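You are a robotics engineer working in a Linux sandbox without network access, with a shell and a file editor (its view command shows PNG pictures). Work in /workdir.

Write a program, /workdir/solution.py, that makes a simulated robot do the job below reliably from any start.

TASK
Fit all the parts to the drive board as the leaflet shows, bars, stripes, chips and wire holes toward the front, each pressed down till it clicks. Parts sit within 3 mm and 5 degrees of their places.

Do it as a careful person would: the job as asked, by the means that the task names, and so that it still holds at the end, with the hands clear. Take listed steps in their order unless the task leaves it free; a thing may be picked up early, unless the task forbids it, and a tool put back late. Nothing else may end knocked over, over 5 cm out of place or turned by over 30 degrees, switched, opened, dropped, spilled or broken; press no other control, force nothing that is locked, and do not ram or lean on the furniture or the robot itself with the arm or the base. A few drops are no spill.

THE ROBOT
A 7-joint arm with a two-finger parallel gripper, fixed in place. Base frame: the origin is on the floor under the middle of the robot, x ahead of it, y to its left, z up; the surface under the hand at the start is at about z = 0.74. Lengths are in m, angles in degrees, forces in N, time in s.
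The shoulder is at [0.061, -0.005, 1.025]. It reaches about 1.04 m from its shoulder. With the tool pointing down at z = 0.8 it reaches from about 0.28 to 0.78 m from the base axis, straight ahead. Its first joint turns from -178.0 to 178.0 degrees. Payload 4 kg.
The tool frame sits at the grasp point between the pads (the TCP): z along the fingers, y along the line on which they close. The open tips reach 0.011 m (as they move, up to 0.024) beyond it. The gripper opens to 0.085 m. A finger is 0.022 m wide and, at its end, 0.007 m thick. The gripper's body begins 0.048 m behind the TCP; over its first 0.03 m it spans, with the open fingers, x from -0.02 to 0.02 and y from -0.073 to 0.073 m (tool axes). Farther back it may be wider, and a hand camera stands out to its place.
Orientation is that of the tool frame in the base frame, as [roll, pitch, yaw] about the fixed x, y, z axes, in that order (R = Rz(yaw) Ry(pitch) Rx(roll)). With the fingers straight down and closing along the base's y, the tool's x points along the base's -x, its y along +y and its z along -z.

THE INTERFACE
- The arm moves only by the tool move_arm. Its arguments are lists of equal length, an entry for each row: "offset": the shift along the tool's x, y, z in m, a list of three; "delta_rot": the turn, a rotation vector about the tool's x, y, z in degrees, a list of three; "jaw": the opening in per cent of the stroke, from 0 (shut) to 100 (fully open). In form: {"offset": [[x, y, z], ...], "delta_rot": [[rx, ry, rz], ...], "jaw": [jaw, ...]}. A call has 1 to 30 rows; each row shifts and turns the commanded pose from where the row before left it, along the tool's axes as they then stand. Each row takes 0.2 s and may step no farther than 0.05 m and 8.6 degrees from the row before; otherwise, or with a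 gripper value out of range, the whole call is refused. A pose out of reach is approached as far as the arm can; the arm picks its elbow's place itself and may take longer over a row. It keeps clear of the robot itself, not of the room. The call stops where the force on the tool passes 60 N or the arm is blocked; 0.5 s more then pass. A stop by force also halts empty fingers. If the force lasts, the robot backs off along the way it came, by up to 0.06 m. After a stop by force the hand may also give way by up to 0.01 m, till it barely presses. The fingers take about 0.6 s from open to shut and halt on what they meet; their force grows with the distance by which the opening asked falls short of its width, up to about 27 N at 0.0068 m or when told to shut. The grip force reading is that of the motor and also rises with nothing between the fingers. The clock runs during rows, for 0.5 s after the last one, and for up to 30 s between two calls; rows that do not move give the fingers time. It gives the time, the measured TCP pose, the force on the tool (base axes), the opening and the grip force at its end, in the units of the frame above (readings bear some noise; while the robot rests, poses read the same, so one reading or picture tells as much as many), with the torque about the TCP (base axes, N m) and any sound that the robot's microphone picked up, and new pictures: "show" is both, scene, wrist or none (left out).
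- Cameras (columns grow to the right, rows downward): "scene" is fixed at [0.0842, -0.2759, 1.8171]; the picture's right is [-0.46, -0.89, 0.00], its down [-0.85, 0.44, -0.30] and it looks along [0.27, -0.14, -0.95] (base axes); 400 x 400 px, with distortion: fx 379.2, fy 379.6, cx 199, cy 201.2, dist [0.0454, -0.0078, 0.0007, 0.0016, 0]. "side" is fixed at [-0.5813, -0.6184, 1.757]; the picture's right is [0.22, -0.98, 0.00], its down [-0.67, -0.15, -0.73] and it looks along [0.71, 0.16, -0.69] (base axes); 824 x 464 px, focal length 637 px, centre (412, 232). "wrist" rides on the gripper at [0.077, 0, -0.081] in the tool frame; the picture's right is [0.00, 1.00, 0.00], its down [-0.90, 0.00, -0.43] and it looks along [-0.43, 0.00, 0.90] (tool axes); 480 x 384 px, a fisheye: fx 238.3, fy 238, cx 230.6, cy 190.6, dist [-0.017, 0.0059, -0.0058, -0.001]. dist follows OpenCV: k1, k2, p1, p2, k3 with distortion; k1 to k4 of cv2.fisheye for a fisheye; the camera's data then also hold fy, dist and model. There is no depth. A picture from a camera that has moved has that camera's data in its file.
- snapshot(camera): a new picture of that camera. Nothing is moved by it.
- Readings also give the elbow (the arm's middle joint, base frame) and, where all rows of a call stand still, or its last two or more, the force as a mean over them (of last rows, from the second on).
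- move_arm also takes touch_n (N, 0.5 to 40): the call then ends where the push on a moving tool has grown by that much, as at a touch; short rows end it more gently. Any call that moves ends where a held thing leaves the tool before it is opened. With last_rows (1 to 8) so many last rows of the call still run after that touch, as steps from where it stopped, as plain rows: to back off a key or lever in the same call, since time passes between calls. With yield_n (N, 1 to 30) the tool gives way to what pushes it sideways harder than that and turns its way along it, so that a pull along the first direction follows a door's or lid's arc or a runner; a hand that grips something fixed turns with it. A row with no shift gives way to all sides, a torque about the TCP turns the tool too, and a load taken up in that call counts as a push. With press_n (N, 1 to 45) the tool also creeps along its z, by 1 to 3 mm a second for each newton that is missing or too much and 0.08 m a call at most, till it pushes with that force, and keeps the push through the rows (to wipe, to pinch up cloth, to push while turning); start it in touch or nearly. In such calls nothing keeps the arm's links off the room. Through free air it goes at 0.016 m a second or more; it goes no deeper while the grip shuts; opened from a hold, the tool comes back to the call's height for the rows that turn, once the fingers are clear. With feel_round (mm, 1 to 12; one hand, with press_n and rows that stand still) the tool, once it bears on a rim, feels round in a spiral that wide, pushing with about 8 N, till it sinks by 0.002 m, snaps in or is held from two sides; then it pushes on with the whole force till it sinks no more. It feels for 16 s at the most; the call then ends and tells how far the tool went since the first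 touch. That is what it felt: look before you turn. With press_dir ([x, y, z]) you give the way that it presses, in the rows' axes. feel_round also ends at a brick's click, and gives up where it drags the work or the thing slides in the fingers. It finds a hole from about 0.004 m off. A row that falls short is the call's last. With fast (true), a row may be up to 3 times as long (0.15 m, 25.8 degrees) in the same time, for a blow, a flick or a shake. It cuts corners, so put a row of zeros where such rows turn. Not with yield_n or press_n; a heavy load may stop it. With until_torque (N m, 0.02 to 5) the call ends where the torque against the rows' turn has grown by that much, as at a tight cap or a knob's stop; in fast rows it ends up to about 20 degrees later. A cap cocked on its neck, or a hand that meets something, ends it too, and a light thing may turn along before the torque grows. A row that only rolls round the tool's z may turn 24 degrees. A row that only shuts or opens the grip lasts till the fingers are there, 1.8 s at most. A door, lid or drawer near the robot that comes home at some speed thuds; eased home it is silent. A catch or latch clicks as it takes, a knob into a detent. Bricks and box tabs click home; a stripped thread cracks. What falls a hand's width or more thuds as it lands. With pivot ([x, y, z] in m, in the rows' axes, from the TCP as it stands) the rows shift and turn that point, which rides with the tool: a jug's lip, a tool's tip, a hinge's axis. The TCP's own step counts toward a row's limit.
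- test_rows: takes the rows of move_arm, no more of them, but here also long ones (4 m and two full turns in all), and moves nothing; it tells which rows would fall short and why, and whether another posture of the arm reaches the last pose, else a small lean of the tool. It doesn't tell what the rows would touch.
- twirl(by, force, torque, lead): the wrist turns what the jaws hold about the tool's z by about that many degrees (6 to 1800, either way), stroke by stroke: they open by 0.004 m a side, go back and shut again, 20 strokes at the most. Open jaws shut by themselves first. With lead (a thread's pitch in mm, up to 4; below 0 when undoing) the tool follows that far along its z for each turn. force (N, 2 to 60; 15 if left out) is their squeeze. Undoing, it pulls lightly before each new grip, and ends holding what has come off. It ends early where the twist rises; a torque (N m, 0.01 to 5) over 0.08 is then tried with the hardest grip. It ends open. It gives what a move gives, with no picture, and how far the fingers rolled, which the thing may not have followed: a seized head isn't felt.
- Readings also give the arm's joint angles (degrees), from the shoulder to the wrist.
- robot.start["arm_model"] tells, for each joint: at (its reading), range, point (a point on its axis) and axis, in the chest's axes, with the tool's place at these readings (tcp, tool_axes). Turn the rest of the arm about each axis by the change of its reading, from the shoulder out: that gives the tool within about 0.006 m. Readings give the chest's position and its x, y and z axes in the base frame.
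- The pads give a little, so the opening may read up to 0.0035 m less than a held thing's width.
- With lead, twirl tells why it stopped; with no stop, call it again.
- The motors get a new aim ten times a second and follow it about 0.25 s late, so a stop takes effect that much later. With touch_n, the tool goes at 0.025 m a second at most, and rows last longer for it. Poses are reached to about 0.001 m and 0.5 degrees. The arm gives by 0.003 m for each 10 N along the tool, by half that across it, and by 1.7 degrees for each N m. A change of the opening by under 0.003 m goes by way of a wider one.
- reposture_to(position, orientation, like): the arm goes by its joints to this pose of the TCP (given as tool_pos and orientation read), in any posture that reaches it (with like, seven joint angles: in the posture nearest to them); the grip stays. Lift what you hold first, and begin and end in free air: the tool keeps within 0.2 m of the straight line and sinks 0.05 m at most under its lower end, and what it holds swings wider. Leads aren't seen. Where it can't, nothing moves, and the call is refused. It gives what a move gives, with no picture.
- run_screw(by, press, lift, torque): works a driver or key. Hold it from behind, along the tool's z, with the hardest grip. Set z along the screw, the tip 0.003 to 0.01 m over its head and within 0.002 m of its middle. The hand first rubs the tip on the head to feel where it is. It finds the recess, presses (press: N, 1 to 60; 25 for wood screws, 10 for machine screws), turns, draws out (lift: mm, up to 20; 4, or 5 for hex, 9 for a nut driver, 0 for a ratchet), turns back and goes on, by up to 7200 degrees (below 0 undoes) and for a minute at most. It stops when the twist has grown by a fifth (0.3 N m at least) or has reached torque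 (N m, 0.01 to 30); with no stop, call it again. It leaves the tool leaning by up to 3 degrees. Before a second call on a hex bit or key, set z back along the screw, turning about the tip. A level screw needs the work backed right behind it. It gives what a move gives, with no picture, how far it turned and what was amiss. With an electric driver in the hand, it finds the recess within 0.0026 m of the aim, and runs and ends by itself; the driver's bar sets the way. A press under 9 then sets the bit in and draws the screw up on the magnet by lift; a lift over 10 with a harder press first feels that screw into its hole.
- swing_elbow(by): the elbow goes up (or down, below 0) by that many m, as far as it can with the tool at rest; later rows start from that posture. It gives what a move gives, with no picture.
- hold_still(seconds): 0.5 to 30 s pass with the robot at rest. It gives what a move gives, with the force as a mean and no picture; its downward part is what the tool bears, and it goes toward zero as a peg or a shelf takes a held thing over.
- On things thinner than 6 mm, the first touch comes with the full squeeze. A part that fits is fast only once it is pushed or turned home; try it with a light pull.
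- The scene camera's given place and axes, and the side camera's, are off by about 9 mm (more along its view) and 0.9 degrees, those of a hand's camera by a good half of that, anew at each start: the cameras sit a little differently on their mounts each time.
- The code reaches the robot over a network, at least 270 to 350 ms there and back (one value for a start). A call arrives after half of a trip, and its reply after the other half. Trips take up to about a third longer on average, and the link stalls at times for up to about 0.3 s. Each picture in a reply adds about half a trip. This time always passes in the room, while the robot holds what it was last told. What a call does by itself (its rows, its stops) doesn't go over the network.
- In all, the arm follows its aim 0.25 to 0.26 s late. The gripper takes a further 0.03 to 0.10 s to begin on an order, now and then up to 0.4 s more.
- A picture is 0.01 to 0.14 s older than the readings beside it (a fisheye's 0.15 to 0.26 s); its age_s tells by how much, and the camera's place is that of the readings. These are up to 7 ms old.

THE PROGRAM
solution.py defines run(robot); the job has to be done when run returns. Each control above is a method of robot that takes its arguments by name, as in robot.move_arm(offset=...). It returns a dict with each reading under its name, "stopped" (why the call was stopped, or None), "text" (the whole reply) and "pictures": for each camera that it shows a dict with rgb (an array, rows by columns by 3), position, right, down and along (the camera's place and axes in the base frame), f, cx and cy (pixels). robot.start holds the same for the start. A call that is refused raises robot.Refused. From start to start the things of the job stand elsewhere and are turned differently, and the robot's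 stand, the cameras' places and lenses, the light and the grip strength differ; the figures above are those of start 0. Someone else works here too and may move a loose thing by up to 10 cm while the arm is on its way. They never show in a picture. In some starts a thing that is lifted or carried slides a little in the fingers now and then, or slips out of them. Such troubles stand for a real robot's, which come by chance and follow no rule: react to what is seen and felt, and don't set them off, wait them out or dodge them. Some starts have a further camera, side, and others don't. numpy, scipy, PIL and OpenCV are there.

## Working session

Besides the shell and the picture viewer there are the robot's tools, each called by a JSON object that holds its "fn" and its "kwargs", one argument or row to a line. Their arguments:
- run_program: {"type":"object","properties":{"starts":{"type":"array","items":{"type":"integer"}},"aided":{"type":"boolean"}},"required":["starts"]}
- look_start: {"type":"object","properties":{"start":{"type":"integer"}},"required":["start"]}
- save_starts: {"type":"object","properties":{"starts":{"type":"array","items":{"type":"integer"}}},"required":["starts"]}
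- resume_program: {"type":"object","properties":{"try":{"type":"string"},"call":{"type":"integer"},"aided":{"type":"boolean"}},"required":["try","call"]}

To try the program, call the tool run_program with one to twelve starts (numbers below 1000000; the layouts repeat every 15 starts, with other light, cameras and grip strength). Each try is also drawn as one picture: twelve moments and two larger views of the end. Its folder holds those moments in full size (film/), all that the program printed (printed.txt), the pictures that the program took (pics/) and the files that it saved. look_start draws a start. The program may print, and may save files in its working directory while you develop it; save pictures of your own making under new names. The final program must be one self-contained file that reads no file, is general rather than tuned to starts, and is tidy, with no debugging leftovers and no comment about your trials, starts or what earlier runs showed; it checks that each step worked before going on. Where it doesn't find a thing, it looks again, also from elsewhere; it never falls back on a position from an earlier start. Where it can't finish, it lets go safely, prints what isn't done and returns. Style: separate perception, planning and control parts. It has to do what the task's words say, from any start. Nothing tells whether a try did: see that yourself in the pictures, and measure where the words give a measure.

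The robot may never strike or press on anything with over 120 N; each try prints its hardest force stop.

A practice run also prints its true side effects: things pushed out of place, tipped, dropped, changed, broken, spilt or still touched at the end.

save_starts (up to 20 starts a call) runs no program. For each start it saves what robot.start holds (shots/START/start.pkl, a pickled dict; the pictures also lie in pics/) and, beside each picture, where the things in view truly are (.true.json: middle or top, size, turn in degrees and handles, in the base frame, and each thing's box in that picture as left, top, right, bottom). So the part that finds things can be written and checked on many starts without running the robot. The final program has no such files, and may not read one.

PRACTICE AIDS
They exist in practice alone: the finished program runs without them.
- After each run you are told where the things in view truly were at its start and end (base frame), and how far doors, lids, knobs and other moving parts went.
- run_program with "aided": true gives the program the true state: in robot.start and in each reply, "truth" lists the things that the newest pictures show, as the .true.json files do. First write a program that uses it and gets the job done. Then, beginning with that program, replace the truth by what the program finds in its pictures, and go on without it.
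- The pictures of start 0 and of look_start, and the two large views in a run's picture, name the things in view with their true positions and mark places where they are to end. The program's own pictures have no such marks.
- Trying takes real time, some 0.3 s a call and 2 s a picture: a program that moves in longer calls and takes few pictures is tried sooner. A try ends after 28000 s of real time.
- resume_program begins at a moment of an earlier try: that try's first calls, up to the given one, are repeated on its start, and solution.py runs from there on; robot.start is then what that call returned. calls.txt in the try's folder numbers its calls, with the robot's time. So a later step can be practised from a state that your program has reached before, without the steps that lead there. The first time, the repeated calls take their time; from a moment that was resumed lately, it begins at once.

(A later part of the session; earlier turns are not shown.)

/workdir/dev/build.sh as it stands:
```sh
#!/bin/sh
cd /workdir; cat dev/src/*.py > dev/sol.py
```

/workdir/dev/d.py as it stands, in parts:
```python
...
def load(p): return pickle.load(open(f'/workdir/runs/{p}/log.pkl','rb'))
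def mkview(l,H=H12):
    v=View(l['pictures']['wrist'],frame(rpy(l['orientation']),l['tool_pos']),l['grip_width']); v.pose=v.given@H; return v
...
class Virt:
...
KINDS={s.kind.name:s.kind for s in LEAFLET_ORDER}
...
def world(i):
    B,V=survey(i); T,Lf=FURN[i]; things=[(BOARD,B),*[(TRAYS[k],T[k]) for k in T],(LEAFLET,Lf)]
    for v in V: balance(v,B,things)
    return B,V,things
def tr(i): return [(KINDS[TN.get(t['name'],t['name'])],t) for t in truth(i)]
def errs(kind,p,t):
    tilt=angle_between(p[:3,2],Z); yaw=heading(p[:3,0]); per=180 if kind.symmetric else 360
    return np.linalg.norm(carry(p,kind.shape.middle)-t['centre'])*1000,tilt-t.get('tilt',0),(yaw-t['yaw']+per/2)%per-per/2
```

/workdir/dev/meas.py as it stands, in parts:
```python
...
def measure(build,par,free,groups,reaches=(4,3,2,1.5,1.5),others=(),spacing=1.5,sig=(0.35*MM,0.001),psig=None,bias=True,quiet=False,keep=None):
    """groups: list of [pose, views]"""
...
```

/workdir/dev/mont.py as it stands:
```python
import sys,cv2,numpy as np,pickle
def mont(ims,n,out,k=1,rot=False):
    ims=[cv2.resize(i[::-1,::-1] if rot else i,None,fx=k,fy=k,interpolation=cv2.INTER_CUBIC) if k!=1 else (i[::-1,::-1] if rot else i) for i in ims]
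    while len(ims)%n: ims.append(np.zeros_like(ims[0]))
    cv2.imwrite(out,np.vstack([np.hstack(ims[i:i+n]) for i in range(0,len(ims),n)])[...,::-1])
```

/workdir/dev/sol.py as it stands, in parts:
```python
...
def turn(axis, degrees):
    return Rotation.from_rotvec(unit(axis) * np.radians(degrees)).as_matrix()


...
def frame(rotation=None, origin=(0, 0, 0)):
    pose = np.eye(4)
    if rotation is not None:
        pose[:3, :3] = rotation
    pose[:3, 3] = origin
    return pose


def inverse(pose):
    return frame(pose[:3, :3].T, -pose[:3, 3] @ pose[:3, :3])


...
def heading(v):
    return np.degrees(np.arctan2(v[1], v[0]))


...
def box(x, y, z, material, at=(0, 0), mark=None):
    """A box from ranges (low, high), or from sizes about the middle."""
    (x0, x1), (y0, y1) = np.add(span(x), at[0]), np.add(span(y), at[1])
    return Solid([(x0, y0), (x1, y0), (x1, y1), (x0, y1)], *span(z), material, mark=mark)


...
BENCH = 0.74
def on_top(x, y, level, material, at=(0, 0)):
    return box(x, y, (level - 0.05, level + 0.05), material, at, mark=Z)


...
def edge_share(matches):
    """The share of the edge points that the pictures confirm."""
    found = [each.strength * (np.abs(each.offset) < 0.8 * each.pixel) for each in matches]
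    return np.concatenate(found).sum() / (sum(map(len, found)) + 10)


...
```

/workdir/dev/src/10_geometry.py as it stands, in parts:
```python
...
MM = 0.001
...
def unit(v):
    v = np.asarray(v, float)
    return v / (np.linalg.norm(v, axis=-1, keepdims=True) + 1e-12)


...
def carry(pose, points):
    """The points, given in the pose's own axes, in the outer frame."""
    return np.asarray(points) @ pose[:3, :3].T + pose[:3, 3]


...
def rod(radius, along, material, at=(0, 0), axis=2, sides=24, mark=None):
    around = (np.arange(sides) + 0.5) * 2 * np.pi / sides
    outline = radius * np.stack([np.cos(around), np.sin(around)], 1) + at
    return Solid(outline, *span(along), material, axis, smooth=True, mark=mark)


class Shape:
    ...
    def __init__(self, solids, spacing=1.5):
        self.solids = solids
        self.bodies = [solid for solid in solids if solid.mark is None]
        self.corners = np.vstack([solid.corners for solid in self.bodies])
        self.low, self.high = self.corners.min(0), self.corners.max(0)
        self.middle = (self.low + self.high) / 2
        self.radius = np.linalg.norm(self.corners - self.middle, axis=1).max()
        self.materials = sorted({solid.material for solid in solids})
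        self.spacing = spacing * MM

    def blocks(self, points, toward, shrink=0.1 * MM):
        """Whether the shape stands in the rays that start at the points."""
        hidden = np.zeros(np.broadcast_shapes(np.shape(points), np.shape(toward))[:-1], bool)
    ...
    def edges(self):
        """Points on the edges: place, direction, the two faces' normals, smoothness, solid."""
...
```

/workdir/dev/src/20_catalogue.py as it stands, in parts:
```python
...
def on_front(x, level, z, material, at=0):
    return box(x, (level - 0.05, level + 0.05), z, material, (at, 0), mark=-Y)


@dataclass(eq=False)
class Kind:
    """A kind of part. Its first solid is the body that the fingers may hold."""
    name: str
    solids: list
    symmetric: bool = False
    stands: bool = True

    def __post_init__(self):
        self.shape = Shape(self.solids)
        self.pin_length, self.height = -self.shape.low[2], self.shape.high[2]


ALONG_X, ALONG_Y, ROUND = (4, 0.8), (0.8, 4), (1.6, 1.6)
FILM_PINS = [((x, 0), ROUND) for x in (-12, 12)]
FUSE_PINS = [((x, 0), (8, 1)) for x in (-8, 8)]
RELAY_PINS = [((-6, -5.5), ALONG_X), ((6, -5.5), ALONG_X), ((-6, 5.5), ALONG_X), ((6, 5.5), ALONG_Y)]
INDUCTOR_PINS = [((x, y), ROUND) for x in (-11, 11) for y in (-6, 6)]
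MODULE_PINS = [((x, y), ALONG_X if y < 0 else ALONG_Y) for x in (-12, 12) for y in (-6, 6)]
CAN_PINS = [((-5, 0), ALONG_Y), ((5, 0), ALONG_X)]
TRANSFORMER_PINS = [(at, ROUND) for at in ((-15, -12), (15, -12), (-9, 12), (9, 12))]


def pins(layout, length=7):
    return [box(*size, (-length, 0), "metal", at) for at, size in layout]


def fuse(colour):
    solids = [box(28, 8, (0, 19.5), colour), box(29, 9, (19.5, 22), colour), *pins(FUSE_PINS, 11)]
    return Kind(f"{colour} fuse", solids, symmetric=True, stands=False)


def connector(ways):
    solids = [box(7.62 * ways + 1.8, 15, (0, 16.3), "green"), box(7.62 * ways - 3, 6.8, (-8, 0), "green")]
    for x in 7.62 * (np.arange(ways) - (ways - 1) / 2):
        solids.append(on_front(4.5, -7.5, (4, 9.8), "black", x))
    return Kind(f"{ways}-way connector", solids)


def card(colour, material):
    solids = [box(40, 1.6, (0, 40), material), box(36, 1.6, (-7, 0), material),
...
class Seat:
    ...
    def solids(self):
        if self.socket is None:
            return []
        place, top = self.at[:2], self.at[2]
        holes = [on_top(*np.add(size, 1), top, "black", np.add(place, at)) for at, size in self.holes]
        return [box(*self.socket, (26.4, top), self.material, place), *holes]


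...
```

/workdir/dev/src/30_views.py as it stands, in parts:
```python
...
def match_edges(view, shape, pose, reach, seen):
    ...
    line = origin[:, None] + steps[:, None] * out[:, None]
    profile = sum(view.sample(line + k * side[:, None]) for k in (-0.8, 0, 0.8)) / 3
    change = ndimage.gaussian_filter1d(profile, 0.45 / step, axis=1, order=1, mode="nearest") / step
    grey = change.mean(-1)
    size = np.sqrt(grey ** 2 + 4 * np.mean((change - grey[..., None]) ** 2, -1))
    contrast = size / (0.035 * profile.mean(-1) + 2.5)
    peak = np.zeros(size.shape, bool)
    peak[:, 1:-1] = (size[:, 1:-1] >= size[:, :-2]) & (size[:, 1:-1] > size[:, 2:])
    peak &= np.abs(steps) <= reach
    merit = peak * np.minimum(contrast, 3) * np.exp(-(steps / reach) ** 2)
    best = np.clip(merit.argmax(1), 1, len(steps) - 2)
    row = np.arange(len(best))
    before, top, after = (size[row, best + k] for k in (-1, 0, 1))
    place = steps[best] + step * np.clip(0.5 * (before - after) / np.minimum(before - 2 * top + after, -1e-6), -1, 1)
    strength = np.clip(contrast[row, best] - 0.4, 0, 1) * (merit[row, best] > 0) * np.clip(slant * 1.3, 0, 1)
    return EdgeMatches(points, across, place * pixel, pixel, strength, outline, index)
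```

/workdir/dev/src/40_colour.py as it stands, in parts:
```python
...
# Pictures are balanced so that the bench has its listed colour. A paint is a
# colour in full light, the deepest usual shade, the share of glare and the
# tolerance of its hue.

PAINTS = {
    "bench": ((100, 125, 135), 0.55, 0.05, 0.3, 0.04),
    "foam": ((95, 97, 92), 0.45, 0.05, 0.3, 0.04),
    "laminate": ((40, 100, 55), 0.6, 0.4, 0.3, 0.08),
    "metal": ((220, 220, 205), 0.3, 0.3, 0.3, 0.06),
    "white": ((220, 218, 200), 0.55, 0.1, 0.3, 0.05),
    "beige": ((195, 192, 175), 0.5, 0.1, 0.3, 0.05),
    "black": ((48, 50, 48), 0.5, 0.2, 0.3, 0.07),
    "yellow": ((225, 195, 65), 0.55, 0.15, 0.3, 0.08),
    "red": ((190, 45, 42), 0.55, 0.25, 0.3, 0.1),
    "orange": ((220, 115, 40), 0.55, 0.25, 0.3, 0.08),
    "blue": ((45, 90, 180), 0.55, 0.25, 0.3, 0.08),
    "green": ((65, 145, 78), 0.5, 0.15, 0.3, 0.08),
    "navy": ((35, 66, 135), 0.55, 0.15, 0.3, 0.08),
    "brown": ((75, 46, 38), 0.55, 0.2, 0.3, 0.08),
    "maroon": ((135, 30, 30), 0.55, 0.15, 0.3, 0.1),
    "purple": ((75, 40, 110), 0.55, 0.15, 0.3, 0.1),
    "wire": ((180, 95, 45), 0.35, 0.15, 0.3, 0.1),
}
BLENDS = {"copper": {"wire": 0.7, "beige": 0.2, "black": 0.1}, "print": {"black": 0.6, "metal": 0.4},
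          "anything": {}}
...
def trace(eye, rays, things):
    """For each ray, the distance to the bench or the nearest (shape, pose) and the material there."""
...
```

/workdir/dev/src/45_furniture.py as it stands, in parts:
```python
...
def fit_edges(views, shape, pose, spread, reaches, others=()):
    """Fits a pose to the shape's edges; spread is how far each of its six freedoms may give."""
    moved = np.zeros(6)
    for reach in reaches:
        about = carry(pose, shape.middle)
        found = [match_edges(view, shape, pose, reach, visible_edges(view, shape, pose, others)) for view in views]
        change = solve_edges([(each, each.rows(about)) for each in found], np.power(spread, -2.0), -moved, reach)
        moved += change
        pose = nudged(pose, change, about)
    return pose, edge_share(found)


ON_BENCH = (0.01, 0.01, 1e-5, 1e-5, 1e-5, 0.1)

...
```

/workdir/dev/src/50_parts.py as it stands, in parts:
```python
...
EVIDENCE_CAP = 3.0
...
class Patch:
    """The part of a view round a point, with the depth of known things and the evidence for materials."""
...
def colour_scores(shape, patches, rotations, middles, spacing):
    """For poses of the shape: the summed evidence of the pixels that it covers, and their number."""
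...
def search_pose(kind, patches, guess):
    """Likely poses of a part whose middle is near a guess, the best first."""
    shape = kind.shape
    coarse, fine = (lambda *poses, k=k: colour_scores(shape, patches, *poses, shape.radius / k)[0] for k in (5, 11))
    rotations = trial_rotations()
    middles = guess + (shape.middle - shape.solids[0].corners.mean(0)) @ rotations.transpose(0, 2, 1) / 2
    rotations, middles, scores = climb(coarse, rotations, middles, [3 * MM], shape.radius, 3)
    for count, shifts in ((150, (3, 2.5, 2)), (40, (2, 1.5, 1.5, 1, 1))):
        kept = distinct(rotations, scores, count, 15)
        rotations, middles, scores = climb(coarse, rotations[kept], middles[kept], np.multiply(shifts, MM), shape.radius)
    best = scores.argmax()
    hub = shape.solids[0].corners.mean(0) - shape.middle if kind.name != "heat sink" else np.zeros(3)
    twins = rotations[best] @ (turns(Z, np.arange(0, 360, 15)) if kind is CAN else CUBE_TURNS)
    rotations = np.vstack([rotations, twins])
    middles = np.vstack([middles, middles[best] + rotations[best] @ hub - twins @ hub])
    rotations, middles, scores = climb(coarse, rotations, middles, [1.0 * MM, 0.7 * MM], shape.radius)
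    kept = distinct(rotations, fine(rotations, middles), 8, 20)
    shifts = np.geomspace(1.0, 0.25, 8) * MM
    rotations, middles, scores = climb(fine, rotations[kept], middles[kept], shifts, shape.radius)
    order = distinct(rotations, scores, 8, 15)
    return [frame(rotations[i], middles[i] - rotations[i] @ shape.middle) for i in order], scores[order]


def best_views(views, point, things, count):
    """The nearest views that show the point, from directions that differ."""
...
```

```bash
cd /workdir/dev && python - <<'E'
s=open('src/40_colour.py').read()
i=s.index('PAINTS = {'); j=s.index('BLENDS =')
s=s[:i]+'''PAINTS = {
    "bench": ((101, 126, 135), 0.45, 0.02, 0.4, 0.026),
    "foam": ((83, 89, 87), 0.4, 0.02, 0.15, 0.026),
    "laminate": ((38, 93, 57), 0.6, 0.9, 0.15, 0.035),
    "metal": ((214, 224, 206), 0.26, 0.35, 0.25, 0.037),
    "white": ((207, 213, 191), 0.35, 0.1, 0.5, 0.03),
    "beige": ((186, 202, 186), 0.27, 0.1, 0.3, 0.028),
    "black": ((47, 54, 51), 0.15, 0.3, 0.2, 0.045),
    "yellow": ((230, 207, 60), 0.25, 0.1, 0.5, 0.035),
    "red": ((172, 55, 41), 0.35, 0.6, 0.25, 0.04),
    "orange": ((209, 123, 38), 0.35, 0.3, 0.45, 0.04),
    "blue": ((46, 93, 165), 0.35, 0.4, 0.5, 0.035),
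    "green": ((65, 144, 84), 0.28, 0.8, 0.2, 0.035),
    "navy": ((35, 70, 135), 0.25, 0.4, 0.25, 0.04),
    "brown": ((62, 45, 34), 0.24, 0.2, 0.35, 0.04),
    "maroon": ((105, 38, 30), 0.18, 0.7, 0.12, 0.04),
    "purple": ((70, 50, 97), 0.17, 0.6, 0.15, 0.035),
    "wire": ((125, 80, 36), 0.3, 0.9, 0.05, 0.07),
}
'''+s[j:]
s=s.replace('''{"wire": 0.7, "beige": 0.2, "black": 0.1}''','''{"wire": 0.8, "beige": 0.15, "black": 0.05}''')
s=s.replace("""# colour in full light, the deepest usual shade, the share of glare and the
# tolerance of its hue.""","""# colour in full light, the deepest usual shade, the share of glare, how much
# it mirrors the bench and the tolerance of its hue.""")
open('src/40_colour.py','w').write(s)

s=open('src/20_catalogue.py').read()
s=s.replace('''        solids.append(on_front(4.5, -7.5, (4, 9.8), "black", x))''','''        solids += [on_front(4.5, -7.5, (4, 9.8), "black", x),
                   rod(2.2, (16.25, 16.35), "metal", (x, 0), sides=8, mark=Z)]''')
open('src/20_catalogue.py','w').write(s)

s=open('src/30_views.py').read()
s=s.replace('''    peak &= np.abs(steps) <= reach
''','''    peak &= (np.abs(steps) <= reach) & (grey * shape.brighter_outside[shape.edges[5][index], None] >= 0)
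''')
open('src/30_views.py','w').write(s)
s=open('src/10_geometry.py').read()
s=s.replace('''        self.spacing = spacing * MM
''','''        self.spacing = spacing * MM
        signs = {"black": 1, "white": -1}
        self.brighter_outside = np.array([0 if solid.mark is None else signs.get(solid.material, 0) for solid in solids])
''')
open('src/10_geometry.py','w').write(s)

s=open('src/45_furniture.py').read()
s=s.replace('''    return pose, edge_share(found)


ON_BENCH''','''    return pose, found


ON_BENCH''')
open('src/45_furniture.py','w').write(s)
s=open('src/50_parts.py').read()
s=s.replace("for i in order], scores[order]","for i in order]")
s+='''

@dataclass
class Sighting:
    """A pose of a part with its total evidence, and the colours' and edges' agreement (up to 1)."""
    kind: Kind
    pose: np.ndarray
    score: float
    colour: float
    edges: float

    @property
    def middle(self):
        return carry(self.pose, self.kind.shape.middle)


def ground_gap(shape, pose, things):
    """How far the shape floats over what is under it (below 0: how far it is sunk)."""
    points = carry(pose, np.vstack([shape.corners, shape.edges[0][::3]]))
    eye = carry(pose, shape.middle) + 20 * Z
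    rays = unit(points - eye)
    return (trace(eye, rays, things)[0] - np.linalg.norm(points - eye, axis=1)).min()


def judge(kind, pose, views, patches, things, spread=(0.002,) * 3 + (0.1,) * 3):
    """Refines a pose on the edges and weighs the evidence for it."""
    shape = kind.shape
    pose, found = fit_edges(views, shape, pose, spread, (3, 2, 1.5, 1.5), things)
    score, count = colour_scores(shape, patches, pose[None, :3, :3], carry(pose, shape.middle)[None], 1.2 * MM)
    confirmed = sum(np.sum((each.strength * np.exp(-(each.offset / each.pixel) ** 2) - 0.35) / each.pixel)
                    for each in found) * shape.spacing
    return Sighting(kind, pose, score[0] + EDGE_WORTH * confirmed, score[0] / (EVIDENCE_CAP * count[0] + 30), edge_share(found))


EDGE_WORTH = 4


def fit_part(kind, views, guess, things):
    """The sightings of a part near a guess, the best first."""
    patches = [Patch(view, guess, kind.shape.radius + 0.015, things, kind.shape.materials) for view in views]
    sightings = [judge(kind, pose, views, patches, things) for pose in search_pose(kind, patches, guess)]
    return sorted(sightings, key=lambda each: -each.score)
'''
open('src/50_parts.py','w').write(s)
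E
cat > t5.py <<'E'
from d import *
from multiprocessing import Pool
def one(i):
  B,V,things=world(i); out=[]
  for kind,t in tr(i):
    t0=time.time(); c=np.array(t['centre']); vs=best_views(V,c,things,4)
    S=fit_part(kind,vs,c+(.002,-.002,.001),things); e=errs(kind,S[0].pose,t); tilt=t.get('tilt',0)
    bad=e[0]>2 or abs(e[1])>5 or (tilt<30 and abs(e[2])>5)
    good=[k for k,s in enumerate(S) if (lambda e:e[0]<2 and abs(e[1])<5 and(tilt>30 or abs(e[2])<5))(errs(kind,s.pose,t))]
    out.append((bad,'%d %-17s tilt %d err %.1f %.0f %.0f'%(i,kind.name,tilt,*e)+' %s col %.2f edge %.2f right:%s %.1fs'%(np.int32([s.score for s in S[:3]]),S[0].colour,S[0].edges,[(k,int(S[k].score)) for k in good[:1]],time.time()-t0),
       [Virt(v,c,0.03,190).shape(kind.shape,S[0].pose).im for v in (vs*4)[:4]],e,S[0].colour,S[0].edges,kind.name))
  return out
if __name__=='__main__':
  R=sum(Pool(2).map(one,range(15)),[]); bad=[r for r in R if r[0]]
  for r in bad: print(r[1])
  print(len(bad),len(R),np.median(np.abs([r[3] for r in R if not r[0]]),0))
  for n in KINDS:
    q=np.array([r[4:6] for r in R if r[6]==n and not r[0]])
    if len(q): print(n,'min',q.min(0).round(2),'med',np.median(q,0).round(2))
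  mont(sum([r[2] for r in bad[:16]],[]),8,'../v/t.png')
E
time OMP_NUM_THREADS=1 python t5.py
```

```text
0 3-way connector   tilt 0 err 9.5 167 -4 [3234 3194 3094] col 0.72 edge 0.63 right:[] 0.9s
0 2-way connector   tilt 0 err 9.4 179 179 [2314 2285 1984] col 0.63 edge 0.70 right:[(1, 2285)] 0.8s
0 4-way connector   tilt 0 err 10.2 177 -180 [8678 8228 8220] col 0.74 edge 0.72 right:[] 1.0s
0 red card          tilt 0 err 5.1 1 -0 [4838 3888 3876] col 0.65 edge 0.63 right:[] 1.4s
0 purple card       tilt 0 err 3.5 1 -0 [4665 4504 4009] col 0.75 edge 0.70 right:[] 1.3s
0 power module      tilt 0 err 7.3 179 180 [7887 7737 7728] col 0.89 edge 0.74 right:[(1, 7737)] 1.5s
0 round capacitor   tilt 0 err 0.4 1 -6 [4865 4549 4324] col 0.49 edge 0.75 right:[] 2.0s
1 blue fuse         tilt 88 err 2.4 -0 -0 [4025 3956 3939] col 0.83 edge 0.80 right:[] 0.3s
1 3-way connector   tilt 0 err 10.6 177 -179 [2389 2277 2193] col 0.80 edge 0.71 right:[] 0.2s
1 2-way connector   tilt 0 err 9.0 180 1 [2161 2136 2016] col 0.66 edge 0.68 right:[] 0.4s
1 4-way connector   tilt 21 err 9.2 139 180 [7176 6904 6422] col 0.79 edge 0.63 right:[] 0.5s
1 red card          tilt 0 err 4.3 3 1 [4180 3614 3416] col 0.58 edge 0.66 right:[] 0.6s
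1 purple card       tilt 0 err 4.4 2 0 [4956 4135 3756] col 0.72 edge 0.64 right:[] 0.7s
1 power module      tilt 0 err 7.2 179 -180 [11530 11524 11502] col 0.92 edge 0.69 right:[(2, 11502)] 0.6s
1 round capacitor   tilt 0 err 1.3 1 5 [6913 6870 6425] col 0.77 edge 0.76 right:[] 0.5s
2 blue fuse         tilt 88 err 2.1 0 0 [6129 6123 6056] col 0.77 edge 0.77 right:[(5, 5407)] 1.0s
2 3-way connector   tilt 0 err 9.1 170 -1 [3763 3754 3643] col 0.66 edge 0.51 right:[] 0.8s
2 2-way connector   tilt 0 err 9.0 178 -179 [3745 3719 3619] col 0.69 edge 0.63 right:[(2, 3619)] 0.7s
2 4-way connector   tilt 0 err 9.9 177 -179 [4916 4862 4694] col 0.69 edge 0.64 right:[] 0.9s
2 red card          tilt 0 err 5.4 0 -0 [4678 4270 3945] col 0.67 edge 0.63 right:[] 1.4s
2 purple card       tilt 0 err 4.0 3 1 [4116 3656 3231] col 0.74 edge 0.57 right:[] 1.3s
2 power module      tilt 0 err 7.5 178 -180 [7912 7902 7888] col 0.85 edge 0.63 right:[(1, 7902)] 1.5s
3 blue fuse         tilt 88 err 2.1 3 -1 [5444 5411 5369] col 0.80 edge 0.85 right:[(6, 4725)] 0.5s
3 3-way connector   tilt 0 err 7.0 163 177 [2526 2445 2442] col 0.69 edge 0.56 right:[] 0.3s
3 2-way connector   tilt 0 err 9.5 179 179 [2576 2410 2165] col 0.72 edge 0.66 right:[] 0.3s
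3 4-way connector   tilt 0 err 1.8 1 -180 [3563 3531 3469] col 0.65 edge 0.83 right:[] 0.5s
3 red card          tilt 0 err 3.7 2 1 [3844 3210 3119] col 0.60 edge 0.66 right:[] 0.6s
3 purple card       tilt 0 err 3.7 2 0 [3766 3764 3255] col 0.68 edge 0.63 right:[] 0.6s
3 ring inductor     tilt 0 err 2.2 0 -1 [2991 2978 2969] col 0.52 edge 0.75 right:[] 0.4s
3 power module      tilt 0 err 8.4 180 -179 [5897 5681 5667] col 0.71 edge 0.69 right:[(2, 5667)] 0.5s
4 3-way connector   tilt 0 err 9.1 177 -180 [4811 4616 4276] col 0.65 edge 0.56 right:[] 0.5s
4 2-way connector   tilt 0 err 9.3 177 -178 [4080 3889 3518] col 0.77 edge 0.58 right:[(1, 3889)] 0.4s
4 4-way connector   tilt 0 err 6.1 177 -180 [5186 5018 4797] col 0.77 edge 0.54 right:[] 0.4s
4 red card          tilt 0 err 4.3 1 -0 [4453 4391 3719] col 0.66 edge 0.64 right:[] 0.7s
4 purple card       tilt 0 err 7.2 179 -180 [3839 3648 2619] col 0.61 edge 0.52 right:[] 0.6s
4 power module      tilt 0 err 7.6 179 180 [10539 10451 10343] col 0.88 edge 0.56 right:[(2, 10343)] 0.6s
5 film capacitor    tilt 180 err 6.2 -179 -0 [6594 6543 6448] col 0.68 edge 0.78 right:[(2, 6448)] 0.5s
5 3-way connector   tilt 0 err 7.9 167 178 [3007 2774 2758] col 0.68 edge 0.46 right:[] 0.5s
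5 2-way connector   tilt 0 err 9.1 179 -178 [3524 3521 3195] col 0.66 edge 0.60 right:[(1, 3521)] 0.5s
5 4-way connector   tilt 0 err 9.2 178 180 [6273 6042 5762] col 0.71 edge 0.65 right:[(1, 6042)] 0.5s
5 red card          tilt 0 err 3.5 4 0 [3563 3400 3277] col 0.56 edge 0.54 right:[] 0.6s
5 purple card       tilt 0 err 6.5 178 -180 [5014 4867 4673] col 0.65 edge 0.55 right:[] 0.6s
5 power module      tilt 0 err 7.0 177 -180 [8573 8499 8451] col 0.91 edge 0.64 right:[(2, 8451)] 0.5s
5 round capacitor   tilt 0 err 1.5 2 -10 [5797 5623 5512] col 0.64 edge 0.63 right:[(1, 5623)] 0.6s
6 3-way connector   tilt 0 err 8.1 159 177 [3235 3089 3025] col 0.73 edge 0.52 right:[] 0.5s
6 2-way connector   tilt 0 err 9.8 179 -180 [3705 3683 3520] col 0.75 edge 0.61 right:[] 0.5s
6 4-way connector   tilt 0 err 9.3 180 -180 [6711 6709 6567] col 0.79 edge 0.67 right:[(2, 6567)] 0.5s
6 red card          tilt 0 err 6.1 1 -1 [3980 3509 3053] col 0.63 edge 0.58 right:[] 0.6s
6 purple card       tilt 0 err 2.7 2 0 [4818 4702 4245] col 0.71 edge 0.60 right:[] 0.6s
7 red fuse          tilt 101 err 2.1 0 -0 [6775 6736 6732] col 0.64 edge 0.74 right:[] 0.5s
7 orange fuse       tilt 88 err 2.5 1 -1 [3939 3811 3750] col 0.77 edge 0.80 right:[] 0.3s
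7 3-way connector   tilt 0 err 10.1 179 178 [3737 3466 3343] col 0.61 edge 0.73 right:[] 0.5s
7 2-way connector   tilt 0 err 9.8 177 -1 [2785 2601 2480] col 0.52 edge 0.63 right:[] 0.4s
7 4-way connector   tilt 0 err 9.7 179 -179 [3530 3508 3423] col 0.68 edge 0.66 right:[] 0.4s
7 red card          tilt 0 err 3.5 1 0 [4736 3825 3686] col 0.67 edge 0.69 right:[] 0.6s
7 round capacitor   tilt 0 err 1.4 1 -6 [5234 5178 5018] col 0.77 edge 0.78 right:[] 0.5s
8 3-way connector   tilt 0 err 9.8 179 -1 [3611 3607 3259] col 0.73 edge 0.68 right:[] 0.5s
8 2-way connector   tilt 0 err 1.6 1 -179 [4125 3988 3627] col 0.72 edge 0.76 right:[] 0.5s
8 red card          tilt 0 err 3.7 0 0 [5963 4301 4078] col 0.66 edge 0.70 right:[] 0.6s
8 purple card       tilt 0 err 2.5 4 -1 [4815 4316 3620] col 0.71 edge 0.67 right:[] 0.6s
8 ring inductor     tilt 0 err 2.0 1 -0 [3874 3843 3726] col 0.52 edge 0.71 right:[(1, 3843)] 0.6s
8 power module      tilt 0 err 7.3 180 -180 [7770 7765 7644] col 0.88 edge 0.76 right:[(1, 7765)] 0.6s
8 round capacitor   tilt 0 err 0.7 1 50 [7966 7879 7854] col 0.70 edge 0.71 right:[] 0.6s
9 3-way connector   tilt 0 err 9.5 173 179 [4874 4562 4511] col 0.70 edge 0.50 right:[] 0.5s
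9 red card          tilt 0 err 3.9 1 2 [3843 3426 3303] col 0.62 edge 0.57 right:[] 0.6s
9 purple card       tilt 0 err 4.5 2 0 [4908 4649 3782] col 0.74 edge 0.64 right:[] 0.6s
9 power module      tilt 0 err 7.3 178 -179 [7171 7053 7042] col 0.91 edge 0.77 right:[(1, 7053)] 0.6s
10 film capacitor    tilt 66 err 8.0 47 -0 [8045 7978 7742] col 0.71 edge 0.60 right:[(1, 7978)] 0.5s
10 3-way connector   tilt 0 err 9.2 178 -1 [4447 4278 4256] col 0.80 edge 0.58 right:[] 0.5s
10 2-way connector   tilt 0 err 1.8 3 180 [3034 2772 2719] col 0.64 edge 0.74 right:[] 0.4s
10 4-way connector   tilt 0 err 9.2 179 179 [3893 3726 3680] col 0.70 edge 0.59 right:[(2, 3680)] 0.4s
10 relay             tilt 0 err 8.1 172 -180 [7976 7969 7931] col 0.82 edge 0.44 right:[(2, 7931)] 0.6s
10 relay             tilt 0 err 3.6 10 -0 [4949 4722 4719] col 0.83 edge 0.52 right:[] 0.5s
10 red card          tilt 0 err 4.0 1 0 [4107 3871 3503] col 0.61 edge 0.57 right:[] 0.5s
10 purple card       tilt 0 err 4.4 2 -1 [4325 3105 3068] col 0.62 edge 0.55 right:[] 0.6s
10 ring inductor     tilt 6 err 2.0 1 1 [5485 5333 5203] col 0.53 edge 0.54 right:[] 0.5s
10 power module      tilt 0 err 7.7 179 0 [10309 10131 10108] col 0.86 edge 0.54 right:[(2, 10108)] 0.6s
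11 film capacitor    tilt 90 err 2.0 11 1 [4703 4697 4673] col 0.78 edge 0.57 right:[] 0.5s
11 blue fuse         tilt 88 err 2.3 -1 1 [4408 4397 4394] col 0.87 edge 0.77 right:[(2, 4394)] 0.3s
11 3-way connector   tilt 0 err 8.5 173 -178 [2168 2125 1881] col 0.83 edge 0.72 right:[] 0.3s
11 2-way connector   tilt 0 err 9.6 177 -3 [2326 2185 2087] col 0.74 edge 0.61 right:[] 0.4s
11 4-way connector   tilt 0 err 9.0 179 -179 [5872 5469 5320] col 0.64 edge 0.65 right:[(1, 5469)] 0.5s
11 red card          tilt 0 err 4.5 0 0 [3986 3752 3471] col 0.51 edge 0.66 right:[] 0.6s
11 purple card       tilt 0 err 3.3 5 2 [3820 3424 3400] col 0.62 edge 0.54 right:[] 0.6s
11 round capacitor   tilt 0 err 1.3 1 23 [7424 7136 7134] col 0.62 edge 0.69 right:[(1, 7136)] 0.7s
12 2-way connector   tilt 0 err 1.6 1 179 [3733 3653 3558] col 0.67 edge 0.75 right:[(3, 3525)] 0.5s
12 4-way connector   tilt 0 err 9.3 179 0 [4737 4689 4665] col 0.76 edge 0.56 right:[] 0.5s
12 red card          tilt 0 err 4.3 3 -0 [3894 3689 3617] col 0.61 edge 0.58 right:[] 0.6s
12 purple card       tilt 0 err 3.6 2 0 [4821 4651 4348] col 0.62 edge 0.60 right:[] 0.7s
13 3-way connector   tilt 0 err 8.0 169 179 [3650 3637 3262] col 0.79 edge 0.48 right:[] 0.4s
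13 2-way connector   tilt 0 err 2.2 0 178 [2507 2447 2434] col 0.55 edge 0.80 right:[] 0.3s
13 4-way connector   tilt 21 err 1.6 -1 -180 [7725 7629 7271] col 0.77 edge 0.77 right:[(1, 7629)] 0.5s
13 red card          tilt 0 err 4.6 1 0 [5427 4477 4385] col 0.67 edge 0.64 right:[] 0.6s
13 purple card       tilt 0 err 3.0 3 1 [5202 4923 4080] col 0.76 edge 0.60 right:[] 0.6s
14 film capacitor    tilt 90 err 2.2 3 1 [5842 5766 5627] col 0.85 edge 0.75 right:[] 0.5s
14 orange fuse       tilt 100 err 2.5 1 1 [6096 6043 6015] col 0.70 edge 0.79 right:[] 0.4s
14 3-way connector   tilt 0 err 9.8 179 179 [3824 3629 3611] col 0.67 edge 0.67 right:[] 0.5s
14 2-way connector   tilt 0 err 9.9 177 179 [3126 3068 3008] col 0.74 edge 0.63 right:[] 0.4s
14 relay             tilt 0 err 7.4 179 -179 [3831 3793 3733] col 0.66 edge 0.69 right:[] 0.5s
14 red card          tilt 0 err 4.1 2 -0 [3949 3519 3304] col 0.59 edge 0.70 right:[] 0.6s
14 purple card       tilt 0 err 4.4 1 0 [5562 4910 4162] col 0.70 edge 0.68 right:[] 0.6s
14 ring inductor     tilt 98 err 1.9 -35 -1 [4445 4406 4335] col 0.54 edge 0.50 right:[] 0.6s
14 power module      tilt 0 err 8.2 175 -180 [7488 7369 7288] col 0.88 edge 0.69 right:[] 0.6s
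103 240 [1.388 1.123 0.45 ]
film capacitor min [0.62 0.68] med [0.77 0.77]
red fuse min [0.62 0.55] med [0.79 0.74]
blue fuse min [0.66 0.69] med [0.78 0.76]
orange fuse min [0.54 0.56] med [0.82 0.71]
3-way connector min [0.85 0.82] med [0.85 0.82]
2-way connector min [0.74 0.77] med [0.74 0.77]
4-way connector min [0.6  0.82] med [0.73 0.85]
relay min [0.52 0.62] med [0.65 0.71]
purple card min [0.64 0.75] med [0.64 0.75]
ring inductor min [0.38 0.63] med [0.6  0.68]
power module min [0.84 0.71] med [0.9  0.81]
round capacitor min [0.58 0.66] med [0.71 0.7 ]
real	1m18.648s
user	2m24.369s
sys	0m3.320s
```

```bash
cd /workdir/dev; cat > t3.py <<'E'
from d import *
L=load('006_start12'); ims=[]
k=KINDS['red card']; p=frame(turn(Z,-90),(.6055,-.1443,.758))
vs=[mkview(l) for l in L if l['tag']=='card']
for v in vs[:4]:
    a=Virt(v,carry(p,k.shape.middle),0.03,380); a.im=np.uint8(255*(a.im/255.)**0.6); ims.append(a.im.copy()); ims.append(a.shape(k.shape,p).im)
mont(ims,4,'../v/t.png')
G=pickle.load(open('../v/gt.pkl','rb'))
E
python t3.py
```

```text
(no output)
```

View /workdir/v/t.png

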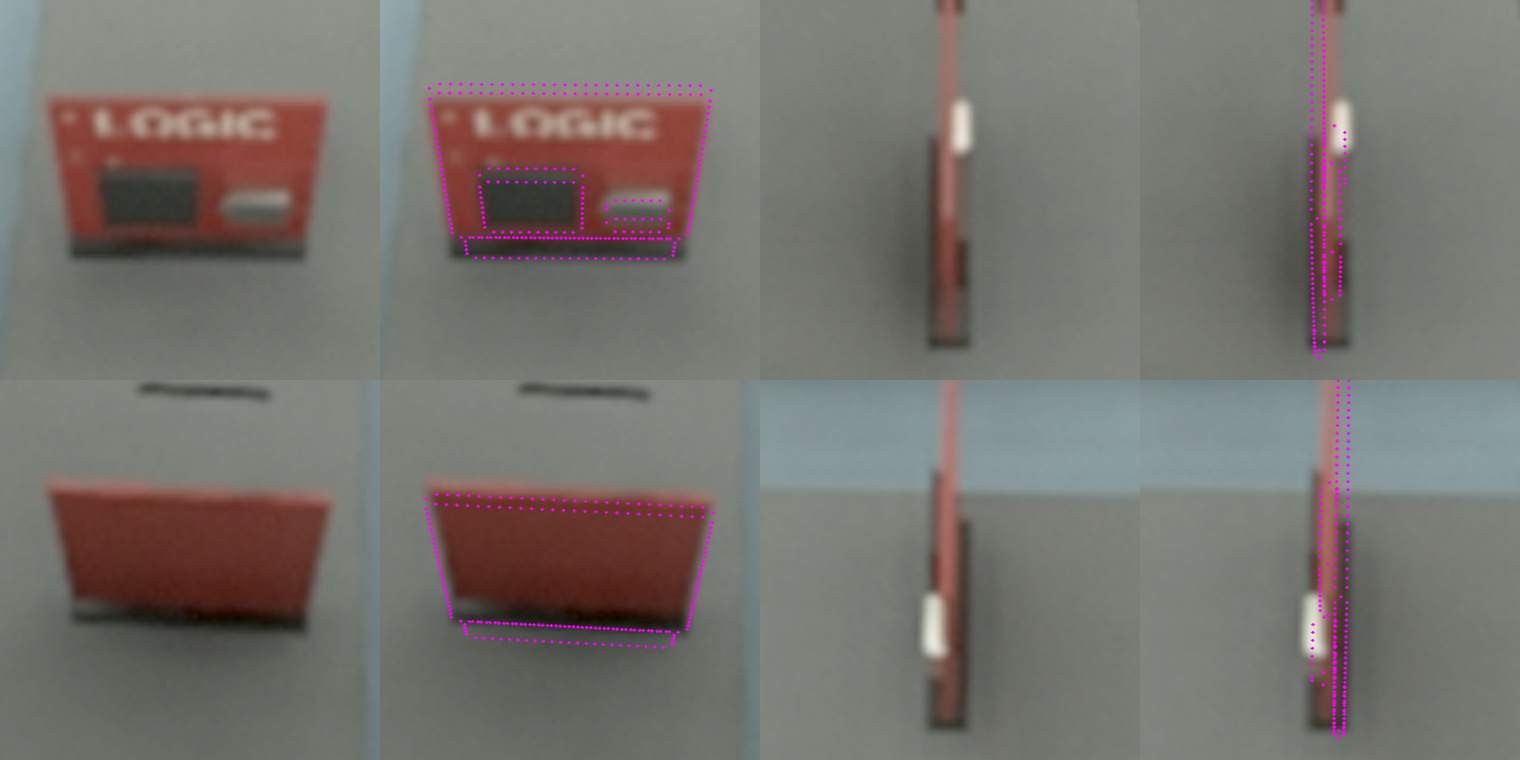

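```bash
cd /workdir/dev; cat > m6.py <<'E'
from meas import *
G=pickle.load(open('../v/gt.pkl','rb')); W={i:world(i) for i in (0,3,6,7,8,9,13,14)}
def groups(name,cond=lambda t:True):
    out=[]
    for i in W:
        for (n,p,s,t),(k,tt) in zip(G[i],tr(i)):
            if n==name and s>0.5 and cond(t): out.append([p,best_views(W[i][1],carry(p,k.shape.middle),W[i][2],5),np.array(tt['centre'])])
    return out
def do(name,build,par,cond=lambda t:True,fix='',flat=False,**k):
    g=groups(name,cond); gg=[x[:2] for x in g]
    if flat:
        for x in gg: x[0]=frame(turn(Z,heading(x[0][:3,0])),(*x[0][:2,3],flat))
    print(name,len(g),end=' ')
    par,sh=measure(build,par,[q for q in par if q not in fix.split()],gg,reaches=(3,2,2,1.5,1.5),psig=(.003,.003,1e-5,1e-5,1e-5,.05) if flat else (.003,)*3+(.03,)*3,**k)
    print('   truth centre in part frame',np.median([carry(inverse(a[0]),b[2]) for a,b in zip(gg,g)],0)*1000,'low',np.median([carry(a[0],sh.corners)[:,2].min()-BENCH for a in gg])*1000)
up=lambda t:t<2
do('red card',lambda p:[box(p['w'],p['d'],(p['bh'],p['h']),'a'),box(p['bw'],p['bd'],(0,p['bh']),'a'),box((p['c0'],p['c1']),(-p['ct'],0),(p['cz0'],p['cz1']),'a'),box((p['x0'],p['x1']),(-p['xt'],0),(p['xz0'],p['xz1']),'a')],dict(w=40,d=1.6,h=40,bw=40,bd=7,bh=3.5,c0=-14,c1=2,ct=3,cz0=9,cz1=23,x0=6,x1=16,xt=4,xz0=12,xz1=16),flat=0.758)
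do('red fuse',lambda p:[box(p['w'],p['d'],(0,p['h']-p['t']),'a'),box(p['lw'],p['ld'],(p['h']-p['t'],p['h']),'a')]+[box(p['bw'],1,(-p['l'],0),'a',(s*p['px'],0)) for s in(-1,1)],dict(w=28,d=8,h=22,t=2.5,lw=29,ld=9,bw=8,l=11,px=8),lambda t:t==88,'t')
do('film capacitor',lambda p:[box(p['w'],p['d'],(0,p['h']),'a')]+[rod(.8,(-p['l'],0),'a',(s*p['px'],0),sides=8) for s in(-1,1)],dict(w=32,d=15,h=24,l=7,px=12),lambda t:t==90)
do('ring inductor',lambda p:[box(p['w'],p['d'],(0,p['h']),'a'),rod(p['r'],p['t'],'a',(p['z'],0),axis=1)],dict(w=32,d=20,h=3,r=14,t=12,z=17.5),up,flat=.747)
do('relay',lambda p:[box(p['w'],p['w'],(0,p['h']),'a'),on_top(p['bw'],p['bd'],p['h'],'white',(0,p['by']))],dict(w=22,h=24,bw=19,bd=3,by=-8),up,flat=.747)
do('power module',lambda p:[box(p['w'],p['d'],(0,p['h']),'a'),on_top(p['bw'],p['bd'],p['h'],'black',(0,p['by']))],dict(w=36,d=24,h=18,bw=30,bd=3,by=-9),lambda t:t<2,flat=.747)
def f(p):
    n=4; xs=(np.arange(n)-(n-1)/2)*7.62; W=n*7.62+p['w']
    return [box(W,p['d'],(0,p['h']),'a'),box(W-p['tw'],p['td'],(-8,0),'a',(0,0))]+[on_front(p['hw'],-p['d']/2,(p['h0'],p['h1']),'black',x) for x in xs]+[rod(p['r'],(p['h'],p['h']+p['sh']),'a',(x,p['sy']),sides=8,mark=Z) for x in xs]
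do('4-way connector',f,dict(w=1.8,d=15,h=16.3,tw=4.8,td=7,hw=4.5,h0=4,h1=9.8,r=2.3,sh=.3,sy=0),up,flat=.748,fix='tw td')
do('round capacitor',lambda p:[rod(p['r'],(0,p['h']),'a',sides=32),rod(p['tr'],(p['h'],p['h']+.05),'a',mark=Z),box(p['sw'],(-p['sy'],-p['s0']),(p['z0'],p['z1']),'a')],dict(r=12.5,h=40,tr=9.7,sw=10,sy=12.7,s0=10,z0=1,z1=40.2),up,flat=.747)
E
python m6.py
```

```text
red card 8 rms px 0.39 n 9518 bias -0.28 w=40.38 d=-0.05 h=39.42 bw=40.05 bd=6.68 bh=0.54 c0=-13.98 c1=1.63 ct=1.95 cz0=8.73 cz1=24.52 x0=5.62 x1=16.50 xt=3.63 xz0=10.74(±0.2) xz1=17.18
   truth centre in part frame [-0.039 -1.192 15.997] low 18.0029748698301
red fuse 7 rms px 0.31 n 4581 bias -0.21 w=27.75 d=6.19 h=21.93 lw=28.31(±0.2) ld=6.18(±0.2) bw=8.36 l=11.15 px=7.94
   truth centre in part frame [ 0.025 -0.817  5.178] low 0.8960268351771994
film capacitor 9 rms px 0.18 n 5009 bias 0.38 w=31.08 d=14.49 h=23.15 l=7.00(±2.0) px=12.03
   truth centre in part frame [-0.175 -0.427  7.831] low 0.5881370472599068
ring inductor 5 rms px 0.35 n 2799 bias -0.10 w=32.38 d=20.01 h=0.39 r=14.02 t=10.19 z=16.21
   truth centre in part frame [-0.118 -0.752 11.996] low 7.003845746999859
relay 20 rms px 0.26 n 10333 bias 0.20 w=21.41 h=23.84 bw=17.32 bd=2.83 by=-7.44
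   truth centre in part frame [-0.144 -0.005  8.998] low 7.001848623834017
power module 8 rms px 0.19 n 5058 bias 0.18 w=35.71 d=23.96 h=17.34 bw=29.28(±0.2) bd=3.02 by=-8.10
   truth centre in part frame [-0.457 -0.216  5.998] low 7.001891753361466
4-way connector 6 rms px 0.22 n 3000 bias 0.19 w=1.67 d=14.71 h=15.94 hw=5.05(±2.0) h0=0.69(±0.4) h1=0.71(±0.4) r=1.64(±2.0) sh=-0.13(±2.0) sy=0.26(±2.0)
   truth centre in part frame [0.75  0.359 3.999] low 0.0010169346283395164
round capacitor 6 rms px 0.25 n 5150 bias 0.34 r=12.35 h=39.70 tr=9.54 sw=10.11 sy=11.78 s0=9.31 z0=-0.04(±0.3) z1=39.65
   truth centre in part frame [-0.033 -0.137 17.   ] low 6.962308017592511
```

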